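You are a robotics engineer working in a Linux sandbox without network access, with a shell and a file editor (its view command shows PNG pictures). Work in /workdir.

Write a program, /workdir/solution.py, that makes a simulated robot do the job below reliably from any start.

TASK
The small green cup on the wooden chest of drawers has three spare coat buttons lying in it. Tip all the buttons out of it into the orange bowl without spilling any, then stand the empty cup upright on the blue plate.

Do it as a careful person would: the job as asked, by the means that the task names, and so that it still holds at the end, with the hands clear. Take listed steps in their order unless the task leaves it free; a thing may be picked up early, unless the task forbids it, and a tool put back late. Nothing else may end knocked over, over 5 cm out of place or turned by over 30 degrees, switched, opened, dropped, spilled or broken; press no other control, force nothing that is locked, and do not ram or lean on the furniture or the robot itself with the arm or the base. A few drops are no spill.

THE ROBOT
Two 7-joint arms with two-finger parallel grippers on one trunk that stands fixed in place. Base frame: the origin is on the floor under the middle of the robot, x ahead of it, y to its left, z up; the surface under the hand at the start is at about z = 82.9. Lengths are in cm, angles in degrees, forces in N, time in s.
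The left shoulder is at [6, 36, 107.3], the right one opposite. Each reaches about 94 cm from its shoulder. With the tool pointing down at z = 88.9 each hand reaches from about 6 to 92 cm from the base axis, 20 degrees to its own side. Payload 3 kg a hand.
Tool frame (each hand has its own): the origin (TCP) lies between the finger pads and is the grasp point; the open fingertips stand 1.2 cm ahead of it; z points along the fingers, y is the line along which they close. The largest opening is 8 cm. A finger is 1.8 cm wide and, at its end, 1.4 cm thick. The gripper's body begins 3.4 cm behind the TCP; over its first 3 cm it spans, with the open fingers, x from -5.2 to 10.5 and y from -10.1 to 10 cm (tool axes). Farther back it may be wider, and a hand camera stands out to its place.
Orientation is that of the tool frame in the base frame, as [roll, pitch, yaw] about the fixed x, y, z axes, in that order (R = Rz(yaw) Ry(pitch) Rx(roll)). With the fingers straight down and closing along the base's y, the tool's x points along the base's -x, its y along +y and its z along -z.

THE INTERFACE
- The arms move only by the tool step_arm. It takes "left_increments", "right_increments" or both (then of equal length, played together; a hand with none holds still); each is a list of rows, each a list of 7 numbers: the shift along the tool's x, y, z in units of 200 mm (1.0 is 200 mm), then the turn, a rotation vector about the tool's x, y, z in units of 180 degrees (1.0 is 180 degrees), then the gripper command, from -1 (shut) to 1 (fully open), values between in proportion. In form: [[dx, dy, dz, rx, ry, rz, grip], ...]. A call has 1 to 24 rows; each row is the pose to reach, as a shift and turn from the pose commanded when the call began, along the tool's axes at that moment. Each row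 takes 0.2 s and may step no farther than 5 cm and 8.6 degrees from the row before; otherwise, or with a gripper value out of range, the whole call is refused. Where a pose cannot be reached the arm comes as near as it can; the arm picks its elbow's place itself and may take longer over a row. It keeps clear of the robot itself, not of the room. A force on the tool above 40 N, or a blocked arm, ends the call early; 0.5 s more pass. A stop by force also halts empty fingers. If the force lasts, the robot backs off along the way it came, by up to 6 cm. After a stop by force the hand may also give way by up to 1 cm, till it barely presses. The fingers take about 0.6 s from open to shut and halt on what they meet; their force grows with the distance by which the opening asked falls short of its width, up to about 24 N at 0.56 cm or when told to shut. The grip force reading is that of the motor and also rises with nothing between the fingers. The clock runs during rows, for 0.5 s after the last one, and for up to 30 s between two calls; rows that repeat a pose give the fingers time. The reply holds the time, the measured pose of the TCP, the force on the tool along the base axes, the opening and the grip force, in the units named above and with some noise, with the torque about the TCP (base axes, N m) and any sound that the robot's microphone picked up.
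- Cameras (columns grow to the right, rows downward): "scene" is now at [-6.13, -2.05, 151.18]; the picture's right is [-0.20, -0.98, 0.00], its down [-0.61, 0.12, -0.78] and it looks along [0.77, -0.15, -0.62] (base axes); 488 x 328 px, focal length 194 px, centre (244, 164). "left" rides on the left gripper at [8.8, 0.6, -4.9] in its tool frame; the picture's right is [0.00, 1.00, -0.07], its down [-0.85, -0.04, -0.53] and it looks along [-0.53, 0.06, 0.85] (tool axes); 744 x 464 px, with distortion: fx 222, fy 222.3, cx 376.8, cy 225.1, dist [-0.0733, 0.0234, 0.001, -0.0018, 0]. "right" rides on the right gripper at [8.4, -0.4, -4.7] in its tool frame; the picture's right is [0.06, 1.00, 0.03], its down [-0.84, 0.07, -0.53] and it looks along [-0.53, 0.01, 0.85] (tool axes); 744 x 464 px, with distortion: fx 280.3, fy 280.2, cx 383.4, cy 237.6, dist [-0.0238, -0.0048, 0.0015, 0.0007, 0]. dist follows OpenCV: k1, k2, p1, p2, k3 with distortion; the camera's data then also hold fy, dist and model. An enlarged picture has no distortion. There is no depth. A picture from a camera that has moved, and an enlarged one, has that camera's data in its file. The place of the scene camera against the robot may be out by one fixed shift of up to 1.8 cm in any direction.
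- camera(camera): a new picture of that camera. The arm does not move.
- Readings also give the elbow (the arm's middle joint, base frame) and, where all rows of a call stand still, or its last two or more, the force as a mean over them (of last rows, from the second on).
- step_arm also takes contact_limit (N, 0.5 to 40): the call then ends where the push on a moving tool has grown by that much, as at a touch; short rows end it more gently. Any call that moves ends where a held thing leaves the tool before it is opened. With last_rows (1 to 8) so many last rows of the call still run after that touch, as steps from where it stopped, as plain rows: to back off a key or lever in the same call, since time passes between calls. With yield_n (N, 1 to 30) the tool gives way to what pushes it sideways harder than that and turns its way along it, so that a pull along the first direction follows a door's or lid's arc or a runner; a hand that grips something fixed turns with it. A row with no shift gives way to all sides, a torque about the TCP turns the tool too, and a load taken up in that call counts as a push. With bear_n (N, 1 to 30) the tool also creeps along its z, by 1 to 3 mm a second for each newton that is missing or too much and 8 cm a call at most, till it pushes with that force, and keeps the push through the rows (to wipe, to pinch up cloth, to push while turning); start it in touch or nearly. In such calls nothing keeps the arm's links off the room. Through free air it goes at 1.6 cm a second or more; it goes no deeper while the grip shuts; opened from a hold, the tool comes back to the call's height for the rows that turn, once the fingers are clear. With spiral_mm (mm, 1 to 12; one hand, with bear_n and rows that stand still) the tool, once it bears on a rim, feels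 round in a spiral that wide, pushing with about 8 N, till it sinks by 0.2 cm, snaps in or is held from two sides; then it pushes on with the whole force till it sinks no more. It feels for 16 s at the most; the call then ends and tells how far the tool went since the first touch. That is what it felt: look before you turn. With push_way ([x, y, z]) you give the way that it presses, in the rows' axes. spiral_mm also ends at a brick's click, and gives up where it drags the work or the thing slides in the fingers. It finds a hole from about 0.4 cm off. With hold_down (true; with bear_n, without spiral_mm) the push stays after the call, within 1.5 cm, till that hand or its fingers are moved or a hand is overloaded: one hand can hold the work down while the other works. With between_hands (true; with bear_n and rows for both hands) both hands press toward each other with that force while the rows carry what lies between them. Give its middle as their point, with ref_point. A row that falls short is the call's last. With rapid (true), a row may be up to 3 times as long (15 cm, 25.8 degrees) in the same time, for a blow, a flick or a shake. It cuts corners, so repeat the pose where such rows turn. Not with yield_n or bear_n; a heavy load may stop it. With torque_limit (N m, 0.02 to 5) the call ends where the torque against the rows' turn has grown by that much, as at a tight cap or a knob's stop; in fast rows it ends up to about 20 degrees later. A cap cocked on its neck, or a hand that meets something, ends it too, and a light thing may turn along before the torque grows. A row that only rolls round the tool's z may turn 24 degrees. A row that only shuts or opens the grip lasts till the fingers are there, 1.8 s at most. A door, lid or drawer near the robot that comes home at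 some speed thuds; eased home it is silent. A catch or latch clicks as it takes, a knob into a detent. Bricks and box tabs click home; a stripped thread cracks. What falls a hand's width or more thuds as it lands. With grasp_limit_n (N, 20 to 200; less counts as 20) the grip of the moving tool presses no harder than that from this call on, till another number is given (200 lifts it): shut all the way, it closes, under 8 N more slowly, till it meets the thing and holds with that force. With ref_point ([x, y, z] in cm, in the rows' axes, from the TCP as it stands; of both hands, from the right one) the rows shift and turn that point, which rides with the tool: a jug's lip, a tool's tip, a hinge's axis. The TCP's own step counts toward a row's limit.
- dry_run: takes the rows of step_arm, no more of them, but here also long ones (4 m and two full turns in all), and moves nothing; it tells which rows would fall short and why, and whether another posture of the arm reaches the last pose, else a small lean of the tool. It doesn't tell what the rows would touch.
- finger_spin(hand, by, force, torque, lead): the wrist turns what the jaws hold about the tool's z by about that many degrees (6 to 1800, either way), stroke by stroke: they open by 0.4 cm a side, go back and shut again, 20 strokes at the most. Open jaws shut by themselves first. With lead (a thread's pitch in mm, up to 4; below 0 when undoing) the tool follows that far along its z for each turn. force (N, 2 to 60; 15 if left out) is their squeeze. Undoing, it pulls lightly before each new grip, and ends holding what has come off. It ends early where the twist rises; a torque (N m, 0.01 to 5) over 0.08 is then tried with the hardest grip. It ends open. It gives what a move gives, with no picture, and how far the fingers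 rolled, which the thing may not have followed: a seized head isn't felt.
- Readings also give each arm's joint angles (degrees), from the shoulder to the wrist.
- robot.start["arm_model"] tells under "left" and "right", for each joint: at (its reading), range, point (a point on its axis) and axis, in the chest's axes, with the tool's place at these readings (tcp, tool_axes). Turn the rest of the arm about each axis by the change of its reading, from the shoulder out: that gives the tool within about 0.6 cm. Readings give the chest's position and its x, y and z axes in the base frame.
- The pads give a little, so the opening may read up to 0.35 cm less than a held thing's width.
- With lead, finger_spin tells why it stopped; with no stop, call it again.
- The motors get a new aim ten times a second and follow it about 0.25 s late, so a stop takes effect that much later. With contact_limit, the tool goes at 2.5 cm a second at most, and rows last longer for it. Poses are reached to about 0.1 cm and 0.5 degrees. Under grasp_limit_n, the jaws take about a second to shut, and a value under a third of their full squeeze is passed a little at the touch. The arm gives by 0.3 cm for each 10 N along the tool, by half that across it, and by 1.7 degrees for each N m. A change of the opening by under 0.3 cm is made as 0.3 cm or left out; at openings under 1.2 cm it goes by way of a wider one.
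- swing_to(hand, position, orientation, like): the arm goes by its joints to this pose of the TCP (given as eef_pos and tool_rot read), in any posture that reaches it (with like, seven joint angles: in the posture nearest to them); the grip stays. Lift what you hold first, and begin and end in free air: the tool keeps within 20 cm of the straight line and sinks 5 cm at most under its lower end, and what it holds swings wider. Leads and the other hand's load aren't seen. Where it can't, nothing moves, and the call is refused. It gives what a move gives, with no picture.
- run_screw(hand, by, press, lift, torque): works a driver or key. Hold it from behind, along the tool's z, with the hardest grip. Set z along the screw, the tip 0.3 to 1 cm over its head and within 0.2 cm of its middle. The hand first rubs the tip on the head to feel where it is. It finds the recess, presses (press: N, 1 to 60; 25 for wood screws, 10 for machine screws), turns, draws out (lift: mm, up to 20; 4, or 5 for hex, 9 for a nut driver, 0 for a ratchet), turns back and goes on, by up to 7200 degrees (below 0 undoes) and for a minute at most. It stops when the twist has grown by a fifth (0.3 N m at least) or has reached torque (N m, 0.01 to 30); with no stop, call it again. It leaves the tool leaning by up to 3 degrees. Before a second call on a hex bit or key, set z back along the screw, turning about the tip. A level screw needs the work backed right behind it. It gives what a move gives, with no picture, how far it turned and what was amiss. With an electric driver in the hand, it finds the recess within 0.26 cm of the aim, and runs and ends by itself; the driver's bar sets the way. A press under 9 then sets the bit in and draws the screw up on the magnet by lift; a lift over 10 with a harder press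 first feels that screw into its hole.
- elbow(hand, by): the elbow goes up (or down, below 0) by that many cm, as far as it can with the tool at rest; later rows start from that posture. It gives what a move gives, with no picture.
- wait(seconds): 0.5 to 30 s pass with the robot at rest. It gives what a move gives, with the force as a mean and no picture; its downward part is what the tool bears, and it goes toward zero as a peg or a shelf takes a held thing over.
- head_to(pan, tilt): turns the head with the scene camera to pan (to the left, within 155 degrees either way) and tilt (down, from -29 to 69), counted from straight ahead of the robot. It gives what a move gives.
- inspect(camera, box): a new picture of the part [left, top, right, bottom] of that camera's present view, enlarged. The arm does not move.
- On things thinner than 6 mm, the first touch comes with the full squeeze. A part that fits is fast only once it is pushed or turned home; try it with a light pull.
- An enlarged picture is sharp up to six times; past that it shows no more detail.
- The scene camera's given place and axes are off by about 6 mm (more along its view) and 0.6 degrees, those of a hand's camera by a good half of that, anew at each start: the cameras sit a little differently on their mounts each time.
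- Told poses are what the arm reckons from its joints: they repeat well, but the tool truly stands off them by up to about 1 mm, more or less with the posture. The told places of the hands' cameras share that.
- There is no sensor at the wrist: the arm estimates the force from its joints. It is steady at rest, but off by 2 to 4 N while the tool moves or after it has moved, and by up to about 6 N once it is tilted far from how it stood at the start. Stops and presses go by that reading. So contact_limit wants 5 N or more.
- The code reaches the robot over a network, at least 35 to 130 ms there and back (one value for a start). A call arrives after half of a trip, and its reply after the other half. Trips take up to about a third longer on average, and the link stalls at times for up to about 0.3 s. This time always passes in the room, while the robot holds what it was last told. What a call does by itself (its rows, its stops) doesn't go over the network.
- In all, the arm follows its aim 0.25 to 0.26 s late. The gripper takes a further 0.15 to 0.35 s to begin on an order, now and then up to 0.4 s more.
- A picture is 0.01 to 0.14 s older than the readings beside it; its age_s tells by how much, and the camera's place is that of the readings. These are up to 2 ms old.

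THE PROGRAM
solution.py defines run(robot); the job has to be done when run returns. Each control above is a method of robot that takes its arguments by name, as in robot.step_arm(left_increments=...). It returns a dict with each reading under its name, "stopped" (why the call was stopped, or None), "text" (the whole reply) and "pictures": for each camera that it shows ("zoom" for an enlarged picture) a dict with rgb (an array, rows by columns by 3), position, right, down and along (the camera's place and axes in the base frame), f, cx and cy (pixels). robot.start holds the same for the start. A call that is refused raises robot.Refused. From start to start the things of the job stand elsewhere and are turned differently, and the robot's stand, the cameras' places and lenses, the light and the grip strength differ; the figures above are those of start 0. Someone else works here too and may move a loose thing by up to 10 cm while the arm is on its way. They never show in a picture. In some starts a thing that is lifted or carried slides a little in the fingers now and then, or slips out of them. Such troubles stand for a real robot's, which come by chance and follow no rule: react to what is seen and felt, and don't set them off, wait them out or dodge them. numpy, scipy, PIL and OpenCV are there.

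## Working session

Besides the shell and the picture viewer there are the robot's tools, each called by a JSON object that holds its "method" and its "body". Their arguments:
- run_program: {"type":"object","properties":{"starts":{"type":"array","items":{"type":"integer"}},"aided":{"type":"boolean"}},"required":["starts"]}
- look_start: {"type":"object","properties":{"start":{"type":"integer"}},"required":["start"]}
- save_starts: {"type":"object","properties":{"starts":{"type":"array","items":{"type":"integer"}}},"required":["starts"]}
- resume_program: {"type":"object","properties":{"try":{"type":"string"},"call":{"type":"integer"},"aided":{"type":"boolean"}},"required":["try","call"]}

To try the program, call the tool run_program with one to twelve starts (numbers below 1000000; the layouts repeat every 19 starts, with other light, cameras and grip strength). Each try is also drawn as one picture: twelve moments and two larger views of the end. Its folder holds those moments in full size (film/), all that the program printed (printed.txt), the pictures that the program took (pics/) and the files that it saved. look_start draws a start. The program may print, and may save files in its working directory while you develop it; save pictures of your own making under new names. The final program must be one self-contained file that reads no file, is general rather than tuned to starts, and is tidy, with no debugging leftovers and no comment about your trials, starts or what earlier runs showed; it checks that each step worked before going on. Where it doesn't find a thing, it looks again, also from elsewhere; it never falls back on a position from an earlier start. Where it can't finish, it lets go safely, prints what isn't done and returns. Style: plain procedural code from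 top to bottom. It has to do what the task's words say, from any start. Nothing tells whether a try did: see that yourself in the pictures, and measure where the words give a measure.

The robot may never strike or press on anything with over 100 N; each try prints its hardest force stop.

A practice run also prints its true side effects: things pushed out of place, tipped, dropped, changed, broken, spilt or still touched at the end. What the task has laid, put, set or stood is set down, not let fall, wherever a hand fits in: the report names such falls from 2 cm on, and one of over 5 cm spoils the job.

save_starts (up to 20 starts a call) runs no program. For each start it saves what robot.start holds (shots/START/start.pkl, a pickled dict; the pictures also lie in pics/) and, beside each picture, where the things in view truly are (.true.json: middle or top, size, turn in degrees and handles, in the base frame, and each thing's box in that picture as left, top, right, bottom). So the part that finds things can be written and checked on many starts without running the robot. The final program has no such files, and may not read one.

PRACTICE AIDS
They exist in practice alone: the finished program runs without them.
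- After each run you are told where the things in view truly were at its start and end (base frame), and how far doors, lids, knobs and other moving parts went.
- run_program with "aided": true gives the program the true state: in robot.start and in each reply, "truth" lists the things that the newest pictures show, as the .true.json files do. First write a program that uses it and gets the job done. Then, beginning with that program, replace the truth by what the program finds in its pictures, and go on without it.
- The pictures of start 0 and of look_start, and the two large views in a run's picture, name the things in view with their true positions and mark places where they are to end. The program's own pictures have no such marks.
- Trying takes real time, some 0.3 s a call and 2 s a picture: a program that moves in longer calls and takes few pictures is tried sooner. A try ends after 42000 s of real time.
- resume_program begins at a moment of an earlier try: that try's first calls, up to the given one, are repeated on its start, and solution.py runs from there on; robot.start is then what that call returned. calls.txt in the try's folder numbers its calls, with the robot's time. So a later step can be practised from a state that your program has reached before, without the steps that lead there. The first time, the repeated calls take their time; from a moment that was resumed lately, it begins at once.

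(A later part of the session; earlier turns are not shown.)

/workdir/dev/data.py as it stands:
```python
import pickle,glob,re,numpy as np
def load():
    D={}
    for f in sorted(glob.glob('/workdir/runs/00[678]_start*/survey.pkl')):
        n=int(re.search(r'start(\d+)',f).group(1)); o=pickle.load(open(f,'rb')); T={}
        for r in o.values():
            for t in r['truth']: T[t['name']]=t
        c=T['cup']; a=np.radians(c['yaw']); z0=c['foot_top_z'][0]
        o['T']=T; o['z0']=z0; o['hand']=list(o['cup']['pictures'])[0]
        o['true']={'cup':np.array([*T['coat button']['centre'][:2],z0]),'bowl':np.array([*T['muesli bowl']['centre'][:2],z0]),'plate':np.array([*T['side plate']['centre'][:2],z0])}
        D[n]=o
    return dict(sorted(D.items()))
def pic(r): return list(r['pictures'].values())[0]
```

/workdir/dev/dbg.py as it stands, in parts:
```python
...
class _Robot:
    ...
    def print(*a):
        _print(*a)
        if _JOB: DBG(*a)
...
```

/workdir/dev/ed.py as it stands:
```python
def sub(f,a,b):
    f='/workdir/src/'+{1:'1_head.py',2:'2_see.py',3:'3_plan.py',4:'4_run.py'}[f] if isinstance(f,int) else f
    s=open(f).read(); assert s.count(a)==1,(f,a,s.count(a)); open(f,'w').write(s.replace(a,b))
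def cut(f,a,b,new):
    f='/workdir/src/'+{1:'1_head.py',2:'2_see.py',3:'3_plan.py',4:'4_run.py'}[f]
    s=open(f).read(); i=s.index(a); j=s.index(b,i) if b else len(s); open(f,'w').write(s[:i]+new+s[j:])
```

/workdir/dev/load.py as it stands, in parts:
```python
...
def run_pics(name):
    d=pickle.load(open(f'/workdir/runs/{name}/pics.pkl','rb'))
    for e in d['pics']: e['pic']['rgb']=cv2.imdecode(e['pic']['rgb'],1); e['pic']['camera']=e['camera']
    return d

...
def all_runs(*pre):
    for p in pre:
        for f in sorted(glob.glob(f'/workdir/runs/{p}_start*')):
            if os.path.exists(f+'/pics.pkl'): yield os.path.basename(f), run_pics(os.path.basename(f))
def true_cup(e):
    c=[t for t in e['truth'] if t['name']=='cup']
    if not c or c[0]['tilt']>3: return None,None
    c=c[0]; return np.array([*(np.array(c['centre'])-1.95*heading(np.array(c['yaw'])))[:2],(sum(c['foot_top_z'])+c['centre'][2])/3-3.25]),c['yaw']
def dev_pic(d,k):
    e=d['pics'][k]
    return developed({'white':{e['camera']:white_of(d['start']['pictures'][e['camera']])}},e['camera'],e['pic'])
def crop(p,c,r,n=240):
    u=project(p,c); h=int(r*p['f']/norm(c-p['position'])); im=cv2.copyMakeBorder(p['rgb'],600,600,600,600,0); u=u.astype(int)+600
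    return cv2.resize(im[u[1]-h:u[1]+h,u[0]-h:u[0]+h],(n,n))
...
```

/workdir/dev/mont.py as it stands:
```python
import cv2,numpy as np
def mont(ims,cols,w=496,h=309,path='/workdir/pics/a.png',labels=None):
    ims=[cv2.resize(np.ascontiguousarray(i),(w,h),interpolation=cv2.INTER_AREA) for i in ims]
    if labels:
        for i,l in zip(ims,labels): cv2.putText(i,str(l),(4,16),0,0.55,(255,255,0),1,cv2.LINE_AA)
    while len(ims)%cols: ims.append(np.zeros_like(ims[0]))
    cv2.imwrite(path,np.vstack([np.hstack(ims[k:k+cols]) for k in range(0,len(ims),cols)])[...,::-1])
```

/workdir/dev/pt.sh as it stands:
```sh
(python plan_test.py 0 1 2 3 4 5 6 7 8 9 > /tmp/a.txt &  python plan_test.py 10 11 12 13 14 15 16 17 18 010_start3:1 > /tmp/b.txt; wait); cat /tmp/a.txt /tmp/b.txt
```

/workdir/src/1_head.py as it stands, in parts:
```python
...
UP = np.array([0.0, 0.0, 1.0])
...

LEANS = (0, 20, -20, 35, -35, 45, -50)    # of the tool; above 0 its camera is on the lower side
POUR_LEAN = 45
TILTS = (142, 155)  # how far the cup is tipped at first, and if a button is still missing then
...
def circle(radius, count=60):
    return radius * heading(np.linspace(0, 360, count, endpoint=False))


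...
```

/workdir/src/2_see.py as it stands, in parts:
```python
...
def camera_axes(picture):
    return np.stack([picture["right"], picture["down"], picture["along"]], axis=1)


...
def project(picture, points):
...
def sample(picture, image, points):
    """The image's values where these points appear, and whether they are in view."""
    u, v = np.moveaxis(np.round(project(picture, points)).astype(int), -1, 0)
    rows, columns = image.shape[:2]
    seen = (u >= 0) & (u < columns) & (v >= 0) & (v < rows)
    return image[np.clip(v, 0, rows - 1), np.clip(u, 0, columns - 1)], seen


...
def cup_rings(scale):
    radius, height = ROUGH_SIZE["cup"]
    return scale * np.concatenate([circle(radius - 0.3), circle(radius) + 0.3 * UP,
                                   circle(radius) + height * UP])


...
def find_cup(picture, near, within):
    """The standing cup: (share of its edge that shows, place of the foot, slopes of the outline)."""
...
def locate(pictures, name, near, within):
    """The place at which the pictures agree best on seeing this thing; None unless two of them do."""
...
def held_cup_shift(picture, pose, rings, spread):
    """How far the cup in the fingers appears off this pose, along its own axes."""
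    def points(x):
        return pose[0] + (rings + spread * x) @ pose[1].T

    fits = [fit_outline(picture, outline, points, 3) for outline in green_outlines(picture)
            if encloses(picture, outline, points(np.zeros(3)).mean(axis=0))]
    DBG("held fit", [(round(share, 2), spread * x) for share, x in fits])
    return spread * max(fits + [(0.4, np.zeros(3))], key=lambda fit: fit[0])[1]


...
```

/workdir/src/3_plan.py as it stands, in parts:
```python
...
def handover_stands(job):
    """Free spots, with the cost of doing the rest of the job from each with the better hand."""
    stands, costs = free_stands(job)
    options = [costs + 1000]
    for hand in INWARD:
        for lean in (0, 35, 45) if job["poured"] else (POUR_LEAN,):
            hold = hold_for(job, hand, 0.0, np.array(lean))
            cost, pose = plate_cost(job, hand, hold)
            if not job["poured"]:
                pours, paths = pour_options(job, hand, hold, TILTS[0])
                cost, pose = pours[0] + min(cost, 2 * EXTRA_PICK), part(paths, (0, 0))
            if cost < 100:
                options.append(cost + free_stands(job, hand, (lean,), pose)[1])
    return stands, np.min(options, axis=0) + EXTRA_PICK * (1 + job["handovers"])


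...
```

View /workdir/pics/a.png

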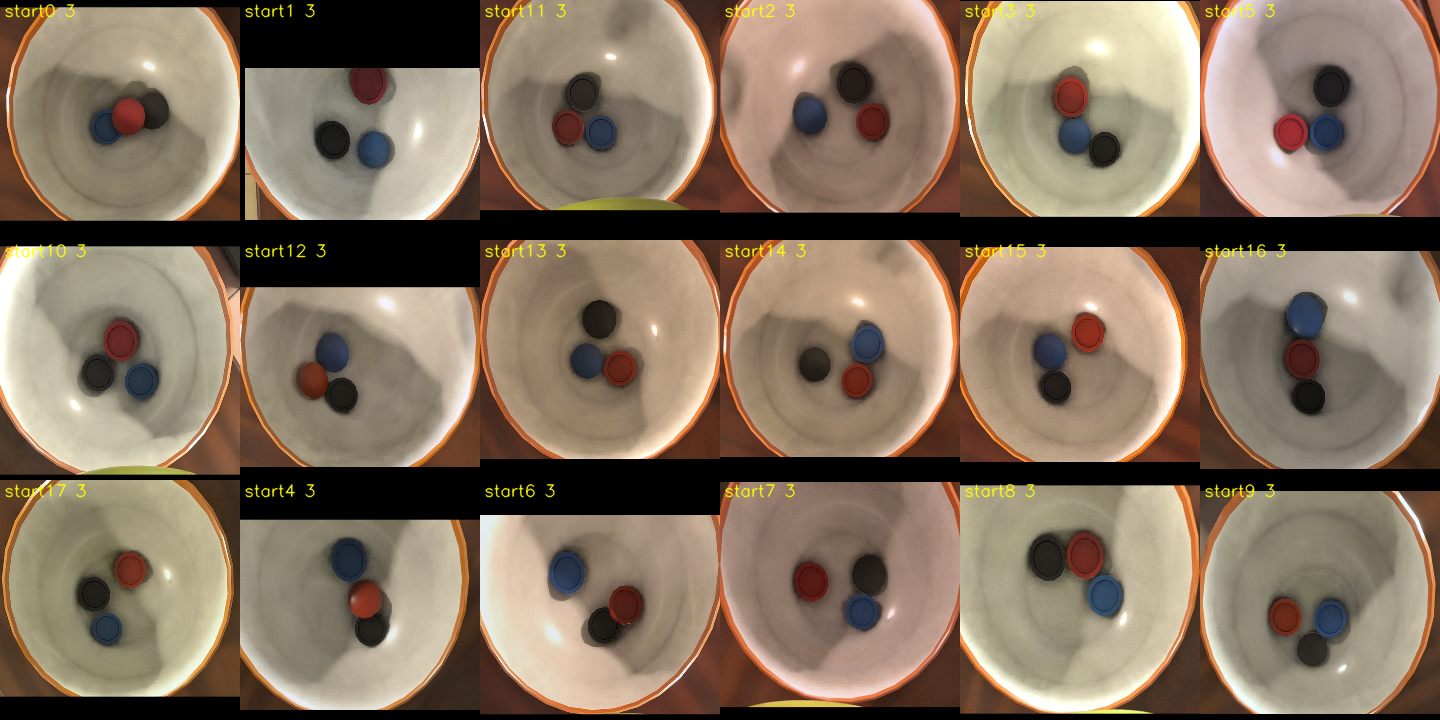

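```bash
cd /workdir/dev && grep -h 'err survey' ../runs/01[45]*/log.txt | cut -c1-110 | head -60; cat > t16.py <<'E'
from load import *
d=run_pics(sys.argv[1]); ims=[]; L=[]
for k in map(int,sys.argv[2].split(',')):
    e=d['pics'][k]; p=dev_pic(d,k); c,yaw=true_cup(e)
    if c is None: c=c0
    c0=c
    share,foot,slopes=find_cup(p,c,13)
    im=p['rgb'].copy(); 
    px=project(p,p['position']+np.c_[slopes,np.ones(len(slopes))]@camera_axes(p).T)
    u=project(p,c+3*UP); h=int(8*p['f']/norm(c+3*UP-p['position'])); S=360/(2*h)
    M=np.array([[S,0,180-S*u[0]],[0,S,180-S*u[1]]]); im=cv2.warpAffine(im,M,(360,360))
    T=lambda q:(q@M[:,:2].T+M[:,2]).round().astype(np.int32)
    cv2.polylines(im,[cv2.convexHull(T(project(p,cup_rings(1)+c)))],True,(0,255,255))
    for q in T(px): cv2.circle(im,tuple(map(int,q)),1,(255,0,255),-1)
    ims.append(im); L.append(f'{k} {share:.2f}')
mont(ims,4,360,360,labels=L)
E
grep 'pic ' ../runs/015_start9/log.txt | head -9; python t16.py 015_start9 0,1,6,7
```

```text
  err survey cup [ 0.17 -0.16 -0.53] 0.0 1.0 bowl [-0.7   0.49] plate [-0.27 -0.47]
  err survey cup [-0.   -0.09  0.53] 5.0 0.96 bowl [-0.43  0.54] plate [0.14 0.8 ]
  err survey cup [0.04 0.27 0.91] -1.0 0.99 bowl [-0.28  0.18] plate [-0.08  0.17]
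  err survey cup [-0.16 -0.03  0.51] -1.0 0.98 bowl [-0.1   0.35] plate [-0.13  0.39]
  err survey cup [-0.01  0.24  0.58] 1.0 1.0 bowl [-0.09 -0.05] plate [ 0.03 -0.02]
  err survey cup [0.03 0.33 0.83] 2.0 0.99 bowl [ 0.01 -0.13] plate [0.07 0.22]
  err survey cup [ 0.15  0.19 -0.13] 0.0 1.0 bowl [0.28 0.2 ] plate [ 0.29 -0.09]
  err survey cup [0.03 0.25 0.49] 1.0 1.0 bowl [-0.05  0.18] plate [0.01 0.18]
  err survey cup [-0.16  0.31  0.71] -2.0 1.0 bowl [-0.35  0.58] plate [-0.01  0.62]
  err survey cup [-0.09  0.24  0.36] -1.0 0.98 bowl [-0.37  0.46] plate [-0.06  0.55]
  err survey cup [-0.32  0.22  0.6 ] -3.0 1.0 bowl [-0.36  0.46] plate [-0.03  0.55]
  err survey cup [-0.22  0.15  0.4 ] -3.0 0.98 bowl [-0.26  0.49] plate [-0.06  0.57]
  err survey cup [-0.35  0.06  0.95] 4.0 0.98 bowl [-0.32  0.58] plate [0.05 0.73]
  err survey cup [-0.08 -0.12  0.75] -1.0 0.99 bowl [-0.06 -0.22] plate [-0.07 -0.27]
  err survey cup [-0.2  -0.16  1.16] 0.0 0.97 bowl [ 0.   -0.24] plate [-0.03 -0.21]
  err survey cup [-0.63 -0.37  1.17] 0.0 0.99 bowl [-0.36  0.34] plate [-0.1   0.14]
  err survey cup [-0.59  0.16  1.27] 1.0 0.97 bowl [-0.1   0.07] plate [-0.13  0.34]
  err survey cup [ 0.05  0.09 -0.1 ] 2.0 1.0 bowl [0.05 0.47] plate [-0.38 -0.32]
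  err survey cup [-0.16 -0.19  0.39] 2.0 0.98 bowl [0.24 0.48] plate [ 0.57 -0.04]
  err survey cup [ 0.09 -0.01 -0.32] 0.0 1.0 bowl [0.06 0.03] plate [0.15 0.48]
  err survey cup [0.18 0.12 0.03] 0.0 1.01 bowl [0.06 0.  ] plate [0.03 0.36]
  err survey cup [0.02 0.11 0.58] 2.0 0.97 bowl [ 0.11 -0.01] plate [0.03 0.3 ]
  err survey cup [ 0.03  0.33 -0.14] -2.0 1.02 bowl [0.1  0.06] plate [-0.26  0.15]
  err survey cup [0.09 0.27 0.45] 1.0 0.98 bowl [0.09 0.2 ] plate [0.24 0.05]
  err survey cup [0.11 0.23 0.46] 0.0 1.0 bowl [-0.08 -0.19] plate [-0.17  0.14]
  err survey cup [-0.03  0.25  0.56] -1.0 1.01 bowl [ 0.08 -0.05] plate [-0.2   0.22]
  err survey cup [-0.11  0.55  0.67] 1.0 0.98 bowl [ 0.06 -0.13] plate [-0.25  0.15]
  err survey cup [-0.29 -0.19  0.92] -1.0 1.01 bowl [0.05 0.07] plate [-0.31  0.06]
  err survey cup [-0.17  0.45  0.55] 0.0 1.01 bowl [-0.02  0.31] plate [-0.11 -0.01]
  err survey cup [-0.09  0.17  1.07] 2.0 0.97 bowl [0.25 0.16] plate [-0.13  0.09]
  err survey cup [-0.11 -0.1   0.64] 0.0 1.0 bowl [ 0.15 -0.3 ] plate [0.14 0.18]
  err survey cup [-0.2  -0.33  0.36] -4.0 1.02 bowl [ 0.31 -0.1 ] plate [ 0.02 -0.06]
  err survey cup [0.04 0.19 0.67] 1.0 0.98 bowl [ 0.17 -0.26] plate [ 0.06 -0.15]
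  err survey cup [ 0.09  0.16 -0.11] -5.0 1.0 bowl [0.66 0.46] plate [-0.32  0.  ]
  err survey cup [ 0.43 -0.01 -0.67] 5.0 0.99 bowl [0.68 0.36] plate [0.32 0.23]
  err survey cup [ 0.37  0.05 -0.01] 0.0 0.98 bowl [0.63 0.3 ] plate [0.27 0.12]
  err survey cup [-0.02  0.08  0.25] 0.0 0.99 bowl [0.22 0.17] plate [0.37 0.31]
  err survey cup [0.18 0.   0.27] 3.0 0.98 bowl [0.31 0.26] plate [0.2 0.1]
  err survey cup [-0.03 -0.21  0.17] -3.0 1.0 bowl [-0.09 -0.21] plate [ 0.85 -0.25]
  err survey cup [-0.17 -0.07  0.06] -1.0 1.0 bowl [-0.12 -0.33] plate [ 0.76 -0.37]
  err survey cup [-0.23 -0.09  0.08] -1.0 1.0 bowl [ 0.02 -0.32] plate [ 0.75 -0.38]
  err survey cup [ 0.28 -0.07  0.47] -3.0 1.0 bowl [-0.16 -0.19] plate [ 0.89 -0.32]
  err survey cup [ 0.    0.06 -0.42] 1.0 1.04 bowl [0.39 0.11] plate [ 0.28 -0.46]
  err survey cup [ 0.11  0.06 -0.15] 2.0 1.02 bowl [ 0.56 -0.02] plate [ 0.49 -0.38]
  err survey cup [0.29 0.21 0.35] 1.0 0.99 bowl [ 0.53 -0.05] plate [ 0.26 -0.22]
  err survey cup [-0.25  0.16  0.87] 0.0 1.0 bowl [-0.4   0.23] plate [0.29 0.  ]
  err survey cup [-0.39 -0.04  0.58] 2.0 1.01 bowl [-0.59  0.21] plate [-0.08  0.16]
  err survey cup [-0.26 -0.22  0.81] 1.0 0.98 bowl [-0.45  0.2 ] plate [-0.12  0.24]
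      pic 0 camera left ['find_things', 'survey']
      pic 1 camera right ['find_things', 'survey']
      pic 2 camera scene ['find_things', 'survey']
      pic 3 camera right ['look_from_above', 'survey']
      pic 4 camera left ['look_from_above', 'survey']
      pic 5 camera left ['look_from_above', 'survey']
      pic 6 inspect left ['survey', 'attempt']
      pic 7 camera left ['pick_up', 'handle_cup']
      pic 8 camera left ['pick_up', 'handle_cup']
```

View /workdir/pics/a.png

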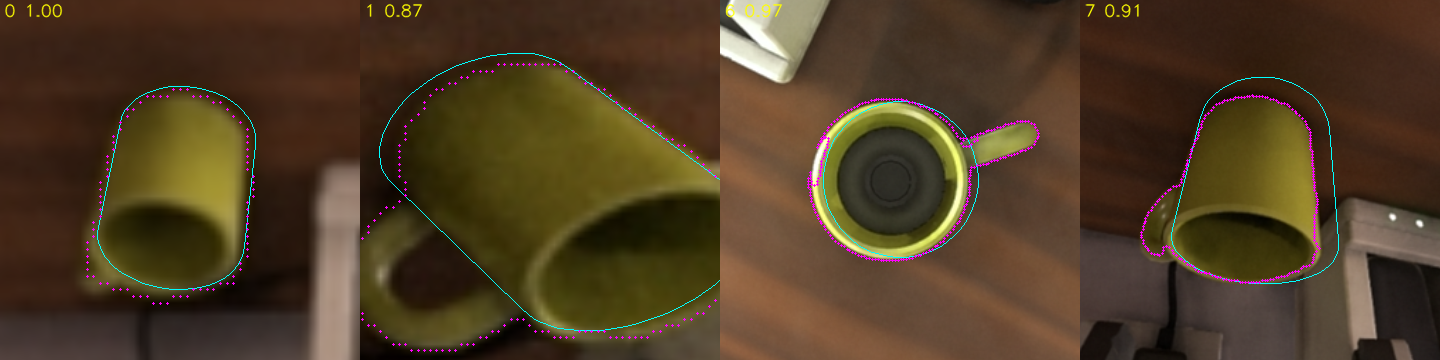

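```bash
cd /workdir/dev && grep -h 'err held' ../runs/01[45]*/log.txt | grep 'lean 45' | sed 's/.*hold//' | awk '{print $(NF-2)}' | tr -d ']' | sort -n | awk 'NR%4==1' | tr '\n' ' '; echo; python - <<'E'
import glob,re,numpy as np
b=[]
for f in sorted(glob.glob('/workdir/runs/01[45]*/log.txt')):
    b.append((f.split('/')[-2],[max([float(x) for x in re.findall(r'\(([\d.]+), array',l)]+[0]) for l in open(f) if l.startswith('held fit')]))
for x in b: print(*x)
from ed import *
sub(1,'LEANS = (0, 20, -20, 35, -35, 45, -50) ','LEANS = (0, 20, -20, -35, 40, -50) ')
sub(1,'POUR_LEAN = 45','POUR_LEAN = 40')
sub(3,'(0, 35, 45) if','(0, 20, POUR_LEAN) if')
E
bash pt.sh
```

```text
  5.31 5.36 5.43 5.57 5.58 5.62 5.71 5.73 5.93 5.93 5.96 6.12 
014_start0 [0.66, 0.8, 0.86, 0.77]
014_start1 [0.92, 0.93, 0.91, 0.87]
014_start11 [0.89, 0.9, 0.92, 0.85]
014_start2 [0.7, 0.75, 0.89, 0.9]
014_start3 [0.92, 0.93, 0.99, 0.89, 0.95, 0.95, 0.59, 0.61, 0.69]
014_start5 [0.62, 0.65, 0.76, 0.64]
015_start10 [0.64, 0.68, 0.69, 0.59]
015_start12 [0.82, 0.91, 0.84, 0.89]
015_start13 [0.98, 0.98, 0.96, 0.91, 0.96, 0.96, 0.91]
015_start14 [0.98, 0.96, 0.92, 0.86]
015_start15 [0.71, 0.8, 0.77, 0.89, 0.9, 0.92, 0.39]
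015_start16 [0.71, 0.74, 0.64, 0.87, 0.95, 0.95, 0.79]
015_start17 [0.81, 0.79, 0.83, 0.77, 0.78, 0.77, 0.76]
015_start4 [0.72, 0.73, 0.75, 0.8, 0.81, 0.89, 0.94]
015_start6 [0.92, 0.89, 0.94, 0.85]
015_start7 [0.82, 0.8, 0.88, 0.83, 0.83, 0.83, 0.82, 0.82, 0.92, 0.88]
015_start8 [0.87, 0.87, 0.88, 0.73, 0.73, 0.74, 0.71]
015_start9 [0.68, 0.94, 0.88, 0.96, 1.0, 1.0, 0.5]
0 R40(0.6,3s) pour[6.2/5.1 lead 2.0 off 2.0 z 11.1 tilt 142 h14] plate[5.0 off 1.0 h14]
1 L-20(0.0,15s) stage[11.4 79,9 h8] R40(0.9,6s) pour[6.9/5.5 lead 2.0 off 2.0 z 11.1 tilt 142 h14] plate[2.1 off 0.0 h14]
2 R40(0.0,1s) pour[5.2/5.0 lead 2.0 off 2.0 z 11.1 tilt 142 h14] plate[2.7 off 1.0 h14]
3 L20(0.0,1s) stage[11.2 72,16 h8] R40(0.0,4s) pour[5.0/4.8 lead 2.0 off 2.0 z 11.2 tilt 142 h14] plate[3.8 off 1.0 h14]
4 L-20(0.2,4s) stage[14.8 69,-13 h14] R40(0.0,4s) pour[6.9/5.6 lead 2.0 off 2.0 z 11.1 tilt 142 h14] plate[3.4 off 1.0 h14]
5 L-20(0.0,2s) stage[11.5 70,12 h8] R40(0.0,3s) pour[6.0/5.0 lead 2.0 off 2.0 z 11.1 tilt 142 h14] plate[3.7 off 1.0 h14]
6 R40(0.0,6s) pour[7.6/5.7 lead 2.0 off 2.0 z 11.1 tilt 142 h14] plate[3.0 off 1.0 h14]
7 L-20(0.0,6s) stage[13.2 68,26 h11] R40(0.1,4s) pour[6.4/5.2 lead 2.0 off 2.0 z 11.1 tilt 142 h14] plate[2.8 off 1.0 h14]
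8 L20(0.0,2s) stage[12.0 70,-15 h8] R40(0.0,4s) pour[5.9/5.2 lead 2.0 off 2.0 z 11.1 tilt 142 h14] plate[2.9 off 1.0 h14]
9 L20(0.2,2s) stage[13.4 86,11 h8] L40(0.0,4s) pour[9.2/6.6 lead 2.0 off 2.0 z 11.4 tilt 142 h14] plate[4.3 off 1.0 h14]
10 L-20(0.0,2s) stage[13.2 80,1 h8] R40(0.4,5s) pour[7.5/5.9 lead 2.0 off 2.0 z 11.1 tilt 142 h14] plate[3.0 off 1.0 h14]
11 R40(0.0,1s) pour[15.3/14.6 lead -0.8 off 1.3 z 11.1 tilt 142 h14] plate[4.6 off 1.0 h14]
12 R40(0.0,2s) pour[6.5/5.8 lead 1.2 off 1.3 z 11.1 tilt 142 h14] plate[4.0 off 1.0 h14]
13 L40(0.2,3s) pour[4.9/4.7 lead 2.0 off 2.0 z 11.1 tilt 142 h14] stage[6.1 65,23 h14] R20(0.0,2s) plate[5.7 off 0.0 h14]
14 R40(0.0,2s) pour[5.2/4.8 lead 2.0 off 2.0 z 11.1 tilt 142 h14] plate[3.5 off 1.0 h14]
15 L0(0.1,1s) stage[11.0 71,19 h8] R40(0.0,3s) pour[4.9/4.8 lead 2.0 off 2.0 z 11.1 tilt 142 h14] plate[3.4 off 1.0 h14]
16 L-20(0.1,3s) stage[14.2 75,-8 h14] R40(0.0,3s) pour[5.2/4.8 lead 2.0 off 2.0 z 11.1 tilt 142 h14] plate[3.0 off 1.0 h14]
17 L-35(0.0,1s) stage[11.4 80,26 h9] L40(0.0,1s) pour[5.1/4.9 lead 2.0 off 2.0 z 11.1 tilt 142 h14] plate[2.7 off 0.0 h14]
18 L0(0.0,2s) stage[10.8 74,15 h8] R40(0.0,3s) pour[5.1/4.9 lead 2.0 off 2.0 z 11.1 tilt 142 h14] plate[4.5 off 1.0 h14]
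010_start3:1 R40(0.0,3s) pour[4.9/4.8 lead 2.0 off 2.0 z 11.2 tilt 142 h14] plate[3.2 off 1.0 h14]
```

```bash
cd /workdir/dev && python - <<'E'
from ed import *
sub(1,'LEANS = (0, 20, -20, -35, 40, -50) ','LEANS = (0, 20, -20, -35, 42, -50) ')
sub(1,'POUR_LEAN = 40','POUR_LEAN = 42')
E
bash pt.sh; ls ../runs | tr '\n' ' '
```

```text
0 R42(1.3,2s) pour[4.8/4.7 lead 2.0 off 2.0 z 11.1 tilt 142 h14] plate[5.4 off 1.0 h14]
1 L-20(0.0,13s) stage[10.9 79,9 h8] R42(0.7,6s) pour[6.4/5.0 lead 2.0 off 2.0 z 11.4 tilt 142 h14] plate[2.3 off 0.0 h14]
2 R42(0.0,2s) pour[4.7/4.5 lead 2.0 off 2.0 z 11.3 tilt 142 h14] plate[2.9 off 1.0 h14]
3 L42(0.0,1s) pour[4.4/4.2 lead 2.0 off 2.0 z 11.6 tilt 142 h14] stage[5.9 72,16 h14] R-50(0.0,4s) plate[2.5 off 0.0 h14]
4 L-20(0.2,4s) stage[14.4 69,-13 h14] R42(0.0,5s) pour[6.4/5.1 lead 2.0 off 2.0 z 11.2 tilt 142 h14] plate[3.7 off 1.0 h14]
5 L-20(0.0,2s) stage[11.6 70,7 h8] R42(0.0,3s) pour[6.9/5.6 lead 1.2 off 1.3 z 11.2 tilt 142 h14] plate[4.2 off 1.0 h14]
6 R42(0.0,6s) pour[7.1/5.2 lead 2.0 off 2.0 z 11.3 tilt 142 h14] plate[3.2 off 1.0 h14]
7 L-20(0.0,6s) stage[12.9 68,26 h11] R42(0.1,3s) pour[5.8/4.7 lead 2.0 off 2.0 z 11.1 tilt 142 h14] plate[3.0 off 1.0 h14]
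8 L20(0.0,2s) stage[11.4 67,-12 h8] R42(0.0,4s) pour[5.4/4.7 lead 2.0 off 2.0 z 11.5 tilt 142 h14] plate[2.9 off 1.0 h14]
9 L20(0.2,2s) stage[12.9 86,14 h8] L42(0.0,4s) pour[8.5/6.1 lead 2.0 off 2.0 z 11.7 tilt 142 h14] plate[4.6 off 1.0 h14]
10 L-20(0.0,2s) stage[13.1 80,1 h8] R42(1.7,4s) pour[7.0/5.3 lead 2.0 off 2.0 z 11.1 tilt 142 h14] plate[3.4 off 1.0 h14]
11 R42(0.0,2s) pour[13.9/13.7 lead -0.8 off 1.3 z 10.5 tilt 142 h14] plate[4.6 off 1.0 h14]
12 R42(0.0,2s) pour[6.4/5.2 lead 1.3 off 1.4 z 11.3 tilt 142 h14] plate[4.3 off 1.0 h14]
13 L42(0.1,2s) pour[4.4/4.2 lead 2.0 off 2.0 z 11.3 tilt 142 h14] stage[6.1 65,23 h14] R20(0.0,2s) plate[5.7 off 0.0 h14]
14 R42(0.0,2s) pour[4.6/4.3 lead 2.0 off 2.0 z 11.1 tilt 142 h14] plate[3.8 off 1.0 h14]
15 L0(0.1,2s) stage[12.5 71,19 h8] R42(0.0,4s) pour[4.4/4.2 lead 2.0 off 2.0 z 11.1 tilt 142 h14] plate[3.9 off 1.0 h14]
16 L-20(0.1,3s) stage[13.8 78,-8 h14] R42(0.0,3s) pour[4.6/4.2 lead 2.0 off 2.0 z 11.4 tilt 142 h14] plate[3.2 off 1.0 h14]
17 L-20(0.1,3s) stage[11.6 78,20 h11] L42(0.0,2s) pour[4.3/4.1 lead 2.0 off 2.0 z 11.4 tilt 142 h14] plate[3.3 off 0.0 h14]
18 L0(0.0,1s) stage[10.8 74,15 h8] R42(0.0,2s) pour[4.9/4.3 lead 2.0 off 2.0 z 11.1 tilt 142 h14] plate[5.1 off 1.0 h14]
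010_start3:1 R42(0.0,3s) pour[4.4/4.2 lead 2.0 off 2.0 z 11.5 tilt 142 h14] plate[3.5 off 1.0 h14]
002_start2 003_start0 004_start0 005_start1 006_start10 006_start2 006_start5 007_start0 007_start1 007_start21 007_start24 007_start3 007_start4 007_start6 007_start7 007_start8 007_start9 008_start11 008_start12 008_start13 008_start14 008_start15 008_start16 008_start17 008_start18 009_start1 010_start0 010_start10 010_start12 010_start13 010_start14 010_start2 010_start3 010_start4 010_start5 010_start6 010_start7 010_start8 011_start19 011_start38 012_start5 013_start5 014_start0 014_start1 014_start11 014_start2 014_start3 014_start5 015_start10 015_start12 015_start13 015_start14 015_start15 015_start16 015_start17 015_start4 015_start6 015_start7 015_start8 015_start9 
```

```bash
cd /workdir/dev && python - <<'E'
from ed import *
sub(1,'LEANS = (0, 20, -20, -35, 42, -50) ','LEANS = (0, 20, -20, -35, 43, -50) ')
sub(1,'POUR_LEAN = 42','POUR_LEAN = 43')
from load import *
d=run_pics('010_start0')
for k,e in enumerate(d['pics']):
    c=[t for t in e['truth'] if t['name']=='cup']
    if k>24: print(k,e['kind'],e['camera'],e['stack'][:3],[(t['centre'],t['tilt'],t['yaw']) for t in c])
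E
```

```text
25 inspect right ['enlarge', 'look_from_above', 'survey'] [([75.3, 5.4, 86.2], 0, -91.0)]
26 camera left ['take', 'look_from_above', 'survey'] [([75.3, 5.4, 86.2], 0, -91.0)]
27 inspect left ['enlarge', 'look_from_above', 'survey'] [([75.3, 5.4, 86.2], 0, -91.0)]
28 camera right ['take', 'pick_up', 'handle_cup'] [([75.3, 5.4, 86.2], 0, -91.0)]
29 camera right ['take', 'cup_slid', 'pick_up'] [([75.3, 6.3, 86.2], 2, -77.0)]
30 camera left ['take', 'find_things', 'survey'] [([76.5, -6.7, 85.2], 89, -67.0)]
31 camera right ['take', 'find_things', 'survey'] [([76.5, -6.7, 85.2], 89, -67.0)]
32 camera scene ['take', 'find_things', 'survey'] [([76.5, -6.7, 85.2], 89, -67.0)]
33 camera right ['take', 'look_from_above', 'survey'] [([76.5, -6.7, 85.2], 89, -67.0)]
34 camera right ['take', 'look_from_above', 'survey'] [([76.5, -6.7, 85.2], 89, -67.0)]
35 inspect right ['enlarge', 'look_from_above', 'survey'] [([76.5, -6.7, 85.2], 89, -67.0)]
36 camera right ['take', 'look_from_above', 'survey'] [([76.5, -6.7, 85.2], 89, -67.0)]
37 inspect right ['enlarge', 'look_from_above', 'survey'] [([76.5, -6.7, 85.2], 89, -67.0)]
38 camera right ['take', 'pick_up', 'handle_cup'] [([76.5, -6.7, 85.2], 89, -67.0)]
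39 camera left ['take', 'find_things', 'survey'] [([71.7, -8.6, 85.2], 89, -74.0)]
40 camera right ['take', 'find_things', 'survey'] [([71.7, -8.6, 85.2], 89, -74.0)]
41 camera scene ['take', 'find_things', 'survey'] [([71.7, -8.6, 85.2], 89, -74.0)]
42 camera right ['take', 'look_from_above', 'survey'] [([71.7, -8.6, 85.2], 89, -74.0)]
43 camera right ['take', 'look_from_above', 'survey'] [([71.7, -8.6, 85.2], 89, -74.0)]
44 inspect right ['enlarge', 'look_from_above', 'survey'] [([71.7, -8.6, 85.2], 89, -74.0)]
45 camera right ['take', 'look_from_above', 'survey'] [([71.7, -8.6, 85.2], 89, -74.0)]
46 inspect right ['enlarge', 'look_from_above', 'survey'] [([71.7, -8.6, 85.2], 89, -74.0)]
47 camera right ['take', 'pick_up', 'handle_cup'] [([71.7, -8.6, 85.2], 89, -74.0)]
48 camera left ['take', 'find_things', 'survey'] [([71.5, -8.7, 85.2], 89, -73.0)]
49 camera right ['take', 'find_things', 'survey'] [([71.5, -8.7, 85.2], 89, -73.0)]
50 camera scene ['take', 'find_things', 'survey'] [([71.5, -8.7, 85.2], 89, -73.0)]
51 camera right ['take', 'look_from_above', 'survey'] [([71.5, -8.7, 85.2], 89, -73.0)]
52 camera right ['take', 'look_from_above', 'survey'] [([71.5, -8.7, 85.2], 89, -73.0)]
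53 inspect right ['enlarge', 'look_from_above', 'survey'] [([71.5, -8.7, 85.2], 89, -73.0)]
54 camera right ['take', 'look_from_above', 'survey'] [([71.5, -8.7, 85.2], 89, -73.0)]
55 inspect right ['enlarge', 'look_from_above', 'survey'] [([71.5, -8.7, 85.2], 89, -73.0)]
56 camera right ['take', 'pick_up', 'handle_cup'] [([71.5, -8.7, 85.2], 89, -73.0)]
```

```bash
cd /workdir/dev && cat > t17.py <<'E'
from load import *
d=run_pics('010_start0'); ims=[];L=[]
for k in (30,31,36,37,46,55):
    p=dev_pic(d,k); c=np.array([t for t in d['pics'][k]['truth'] if t['name']=='cup'][0]['centre']); c[2]=82.9
    s,f,_=find_cup(p,c,13); print(k,s,f-c, sample(p,p['green'],f+np.concatenate([circle(r) for r in (0.6,1.2,1.8)])+6.5*UP)[0].__lt__(0.15).mean())
    ims.append(crop(p,c+3*UP,8)); L.append(f'{k} {s:.2f}')
print(locate([dev_pic(d,k) for k in (30,31,32)],'cup',np.array([70,0,83.]),90))
for r,d in all_runs('014','015'):
    o=[]
    for k,e in enumerate(d['pics']):
        if e['kind']=='inspect' and 'survey' in e['stack']:
            p=dev_pic(d,k); s,f,_=find_cup(p,e['job']['cup'],13)
            o.append((round(s,2),round(sample(p,p['green'],f+np.concatenate([circle(r) for r in (0.6,1.2,1.8)])+6.5*UP)[0].__lt__(0.15).mean(),2)))
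            if len(ims)<30: ims.append(crop(p,f+5*UP,6)); L.append(f'{r[4:]} {o[-1]}')
    print(r,o)
mont(ims,6,240,240,labels=L)
E
python t17.py
```

```text
30 0.6666666666666666 [-0.73  0.71  0.  ] 0.7722222222222223
31 0.5047619047619047 [-0.41  0.23  0.  ] 0.0
36 0.762589928057554 [-1.42  1.34  0.  ] 0.0
37 0.3728813559322034 [-1.02  1.57  0.  ] 0.0
46 0.35990338164251207 [-0.83  1.63  0.  ] 0.0
55 0.35799522673031026 [-0.85  1.62  0.  ] 0.0
[75.14 -6.04 83.  ]
014_start0 [(0.81, 0.34), (0.99, 0.0)]
014_start1 [(0.99, 0.79), (0.98, 0.41)]
014_start11 [(1.0, 0.51), (1.0, 0.0)]
014_start2 [(0.99, 1.0), (0.96, 1.0)]
014_start3 [(1.0, 0.95), (0.97, 0.37), (0.97, 0.48), (0.97, 0.47), (1.0, 0.72)]
014_start5 [(0.88, 1.0), (0.98, 0.87)]
015_start10 [(0.97, 0.53), (0.98, 0.12)]
015_start12 [(1.0, 0.99), (0.98, 0.24)]
015_start13 [(0.94, 0.98), (0.97, 0.0), (0.99, 0.0)]
015_start14 [(0.99, 0.44), (1.0, 0.0)]
015_start15 [(0.99, 0.98), (0.96, 0.95), (1.0, 0.17)]
015_start16 [(0.97, 0.66), (1.0, 0.61), (0.97, 0.0)]
015_start17 [(0.96, 0.96), (0.96, 0.85), (0.97, 0.0)]
015_start4 [(0.98, 1.0), (0.89, 0.69), (0.97, 0.05)]
015_start6 [(0.96, 1.0), (0.99, 1.0)]
015_start7 [(0.98, 0.82), (0.99, 0.81), (0.98, 0.76), (0.94, 0.99)]
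015_start8 [(0.92, 1.0), (0.95, 0.83), (1.0, 0.16)]
015_start9 [(0.95, 1.0), (0.96, 1.0), (0.98, 0.54)]
```

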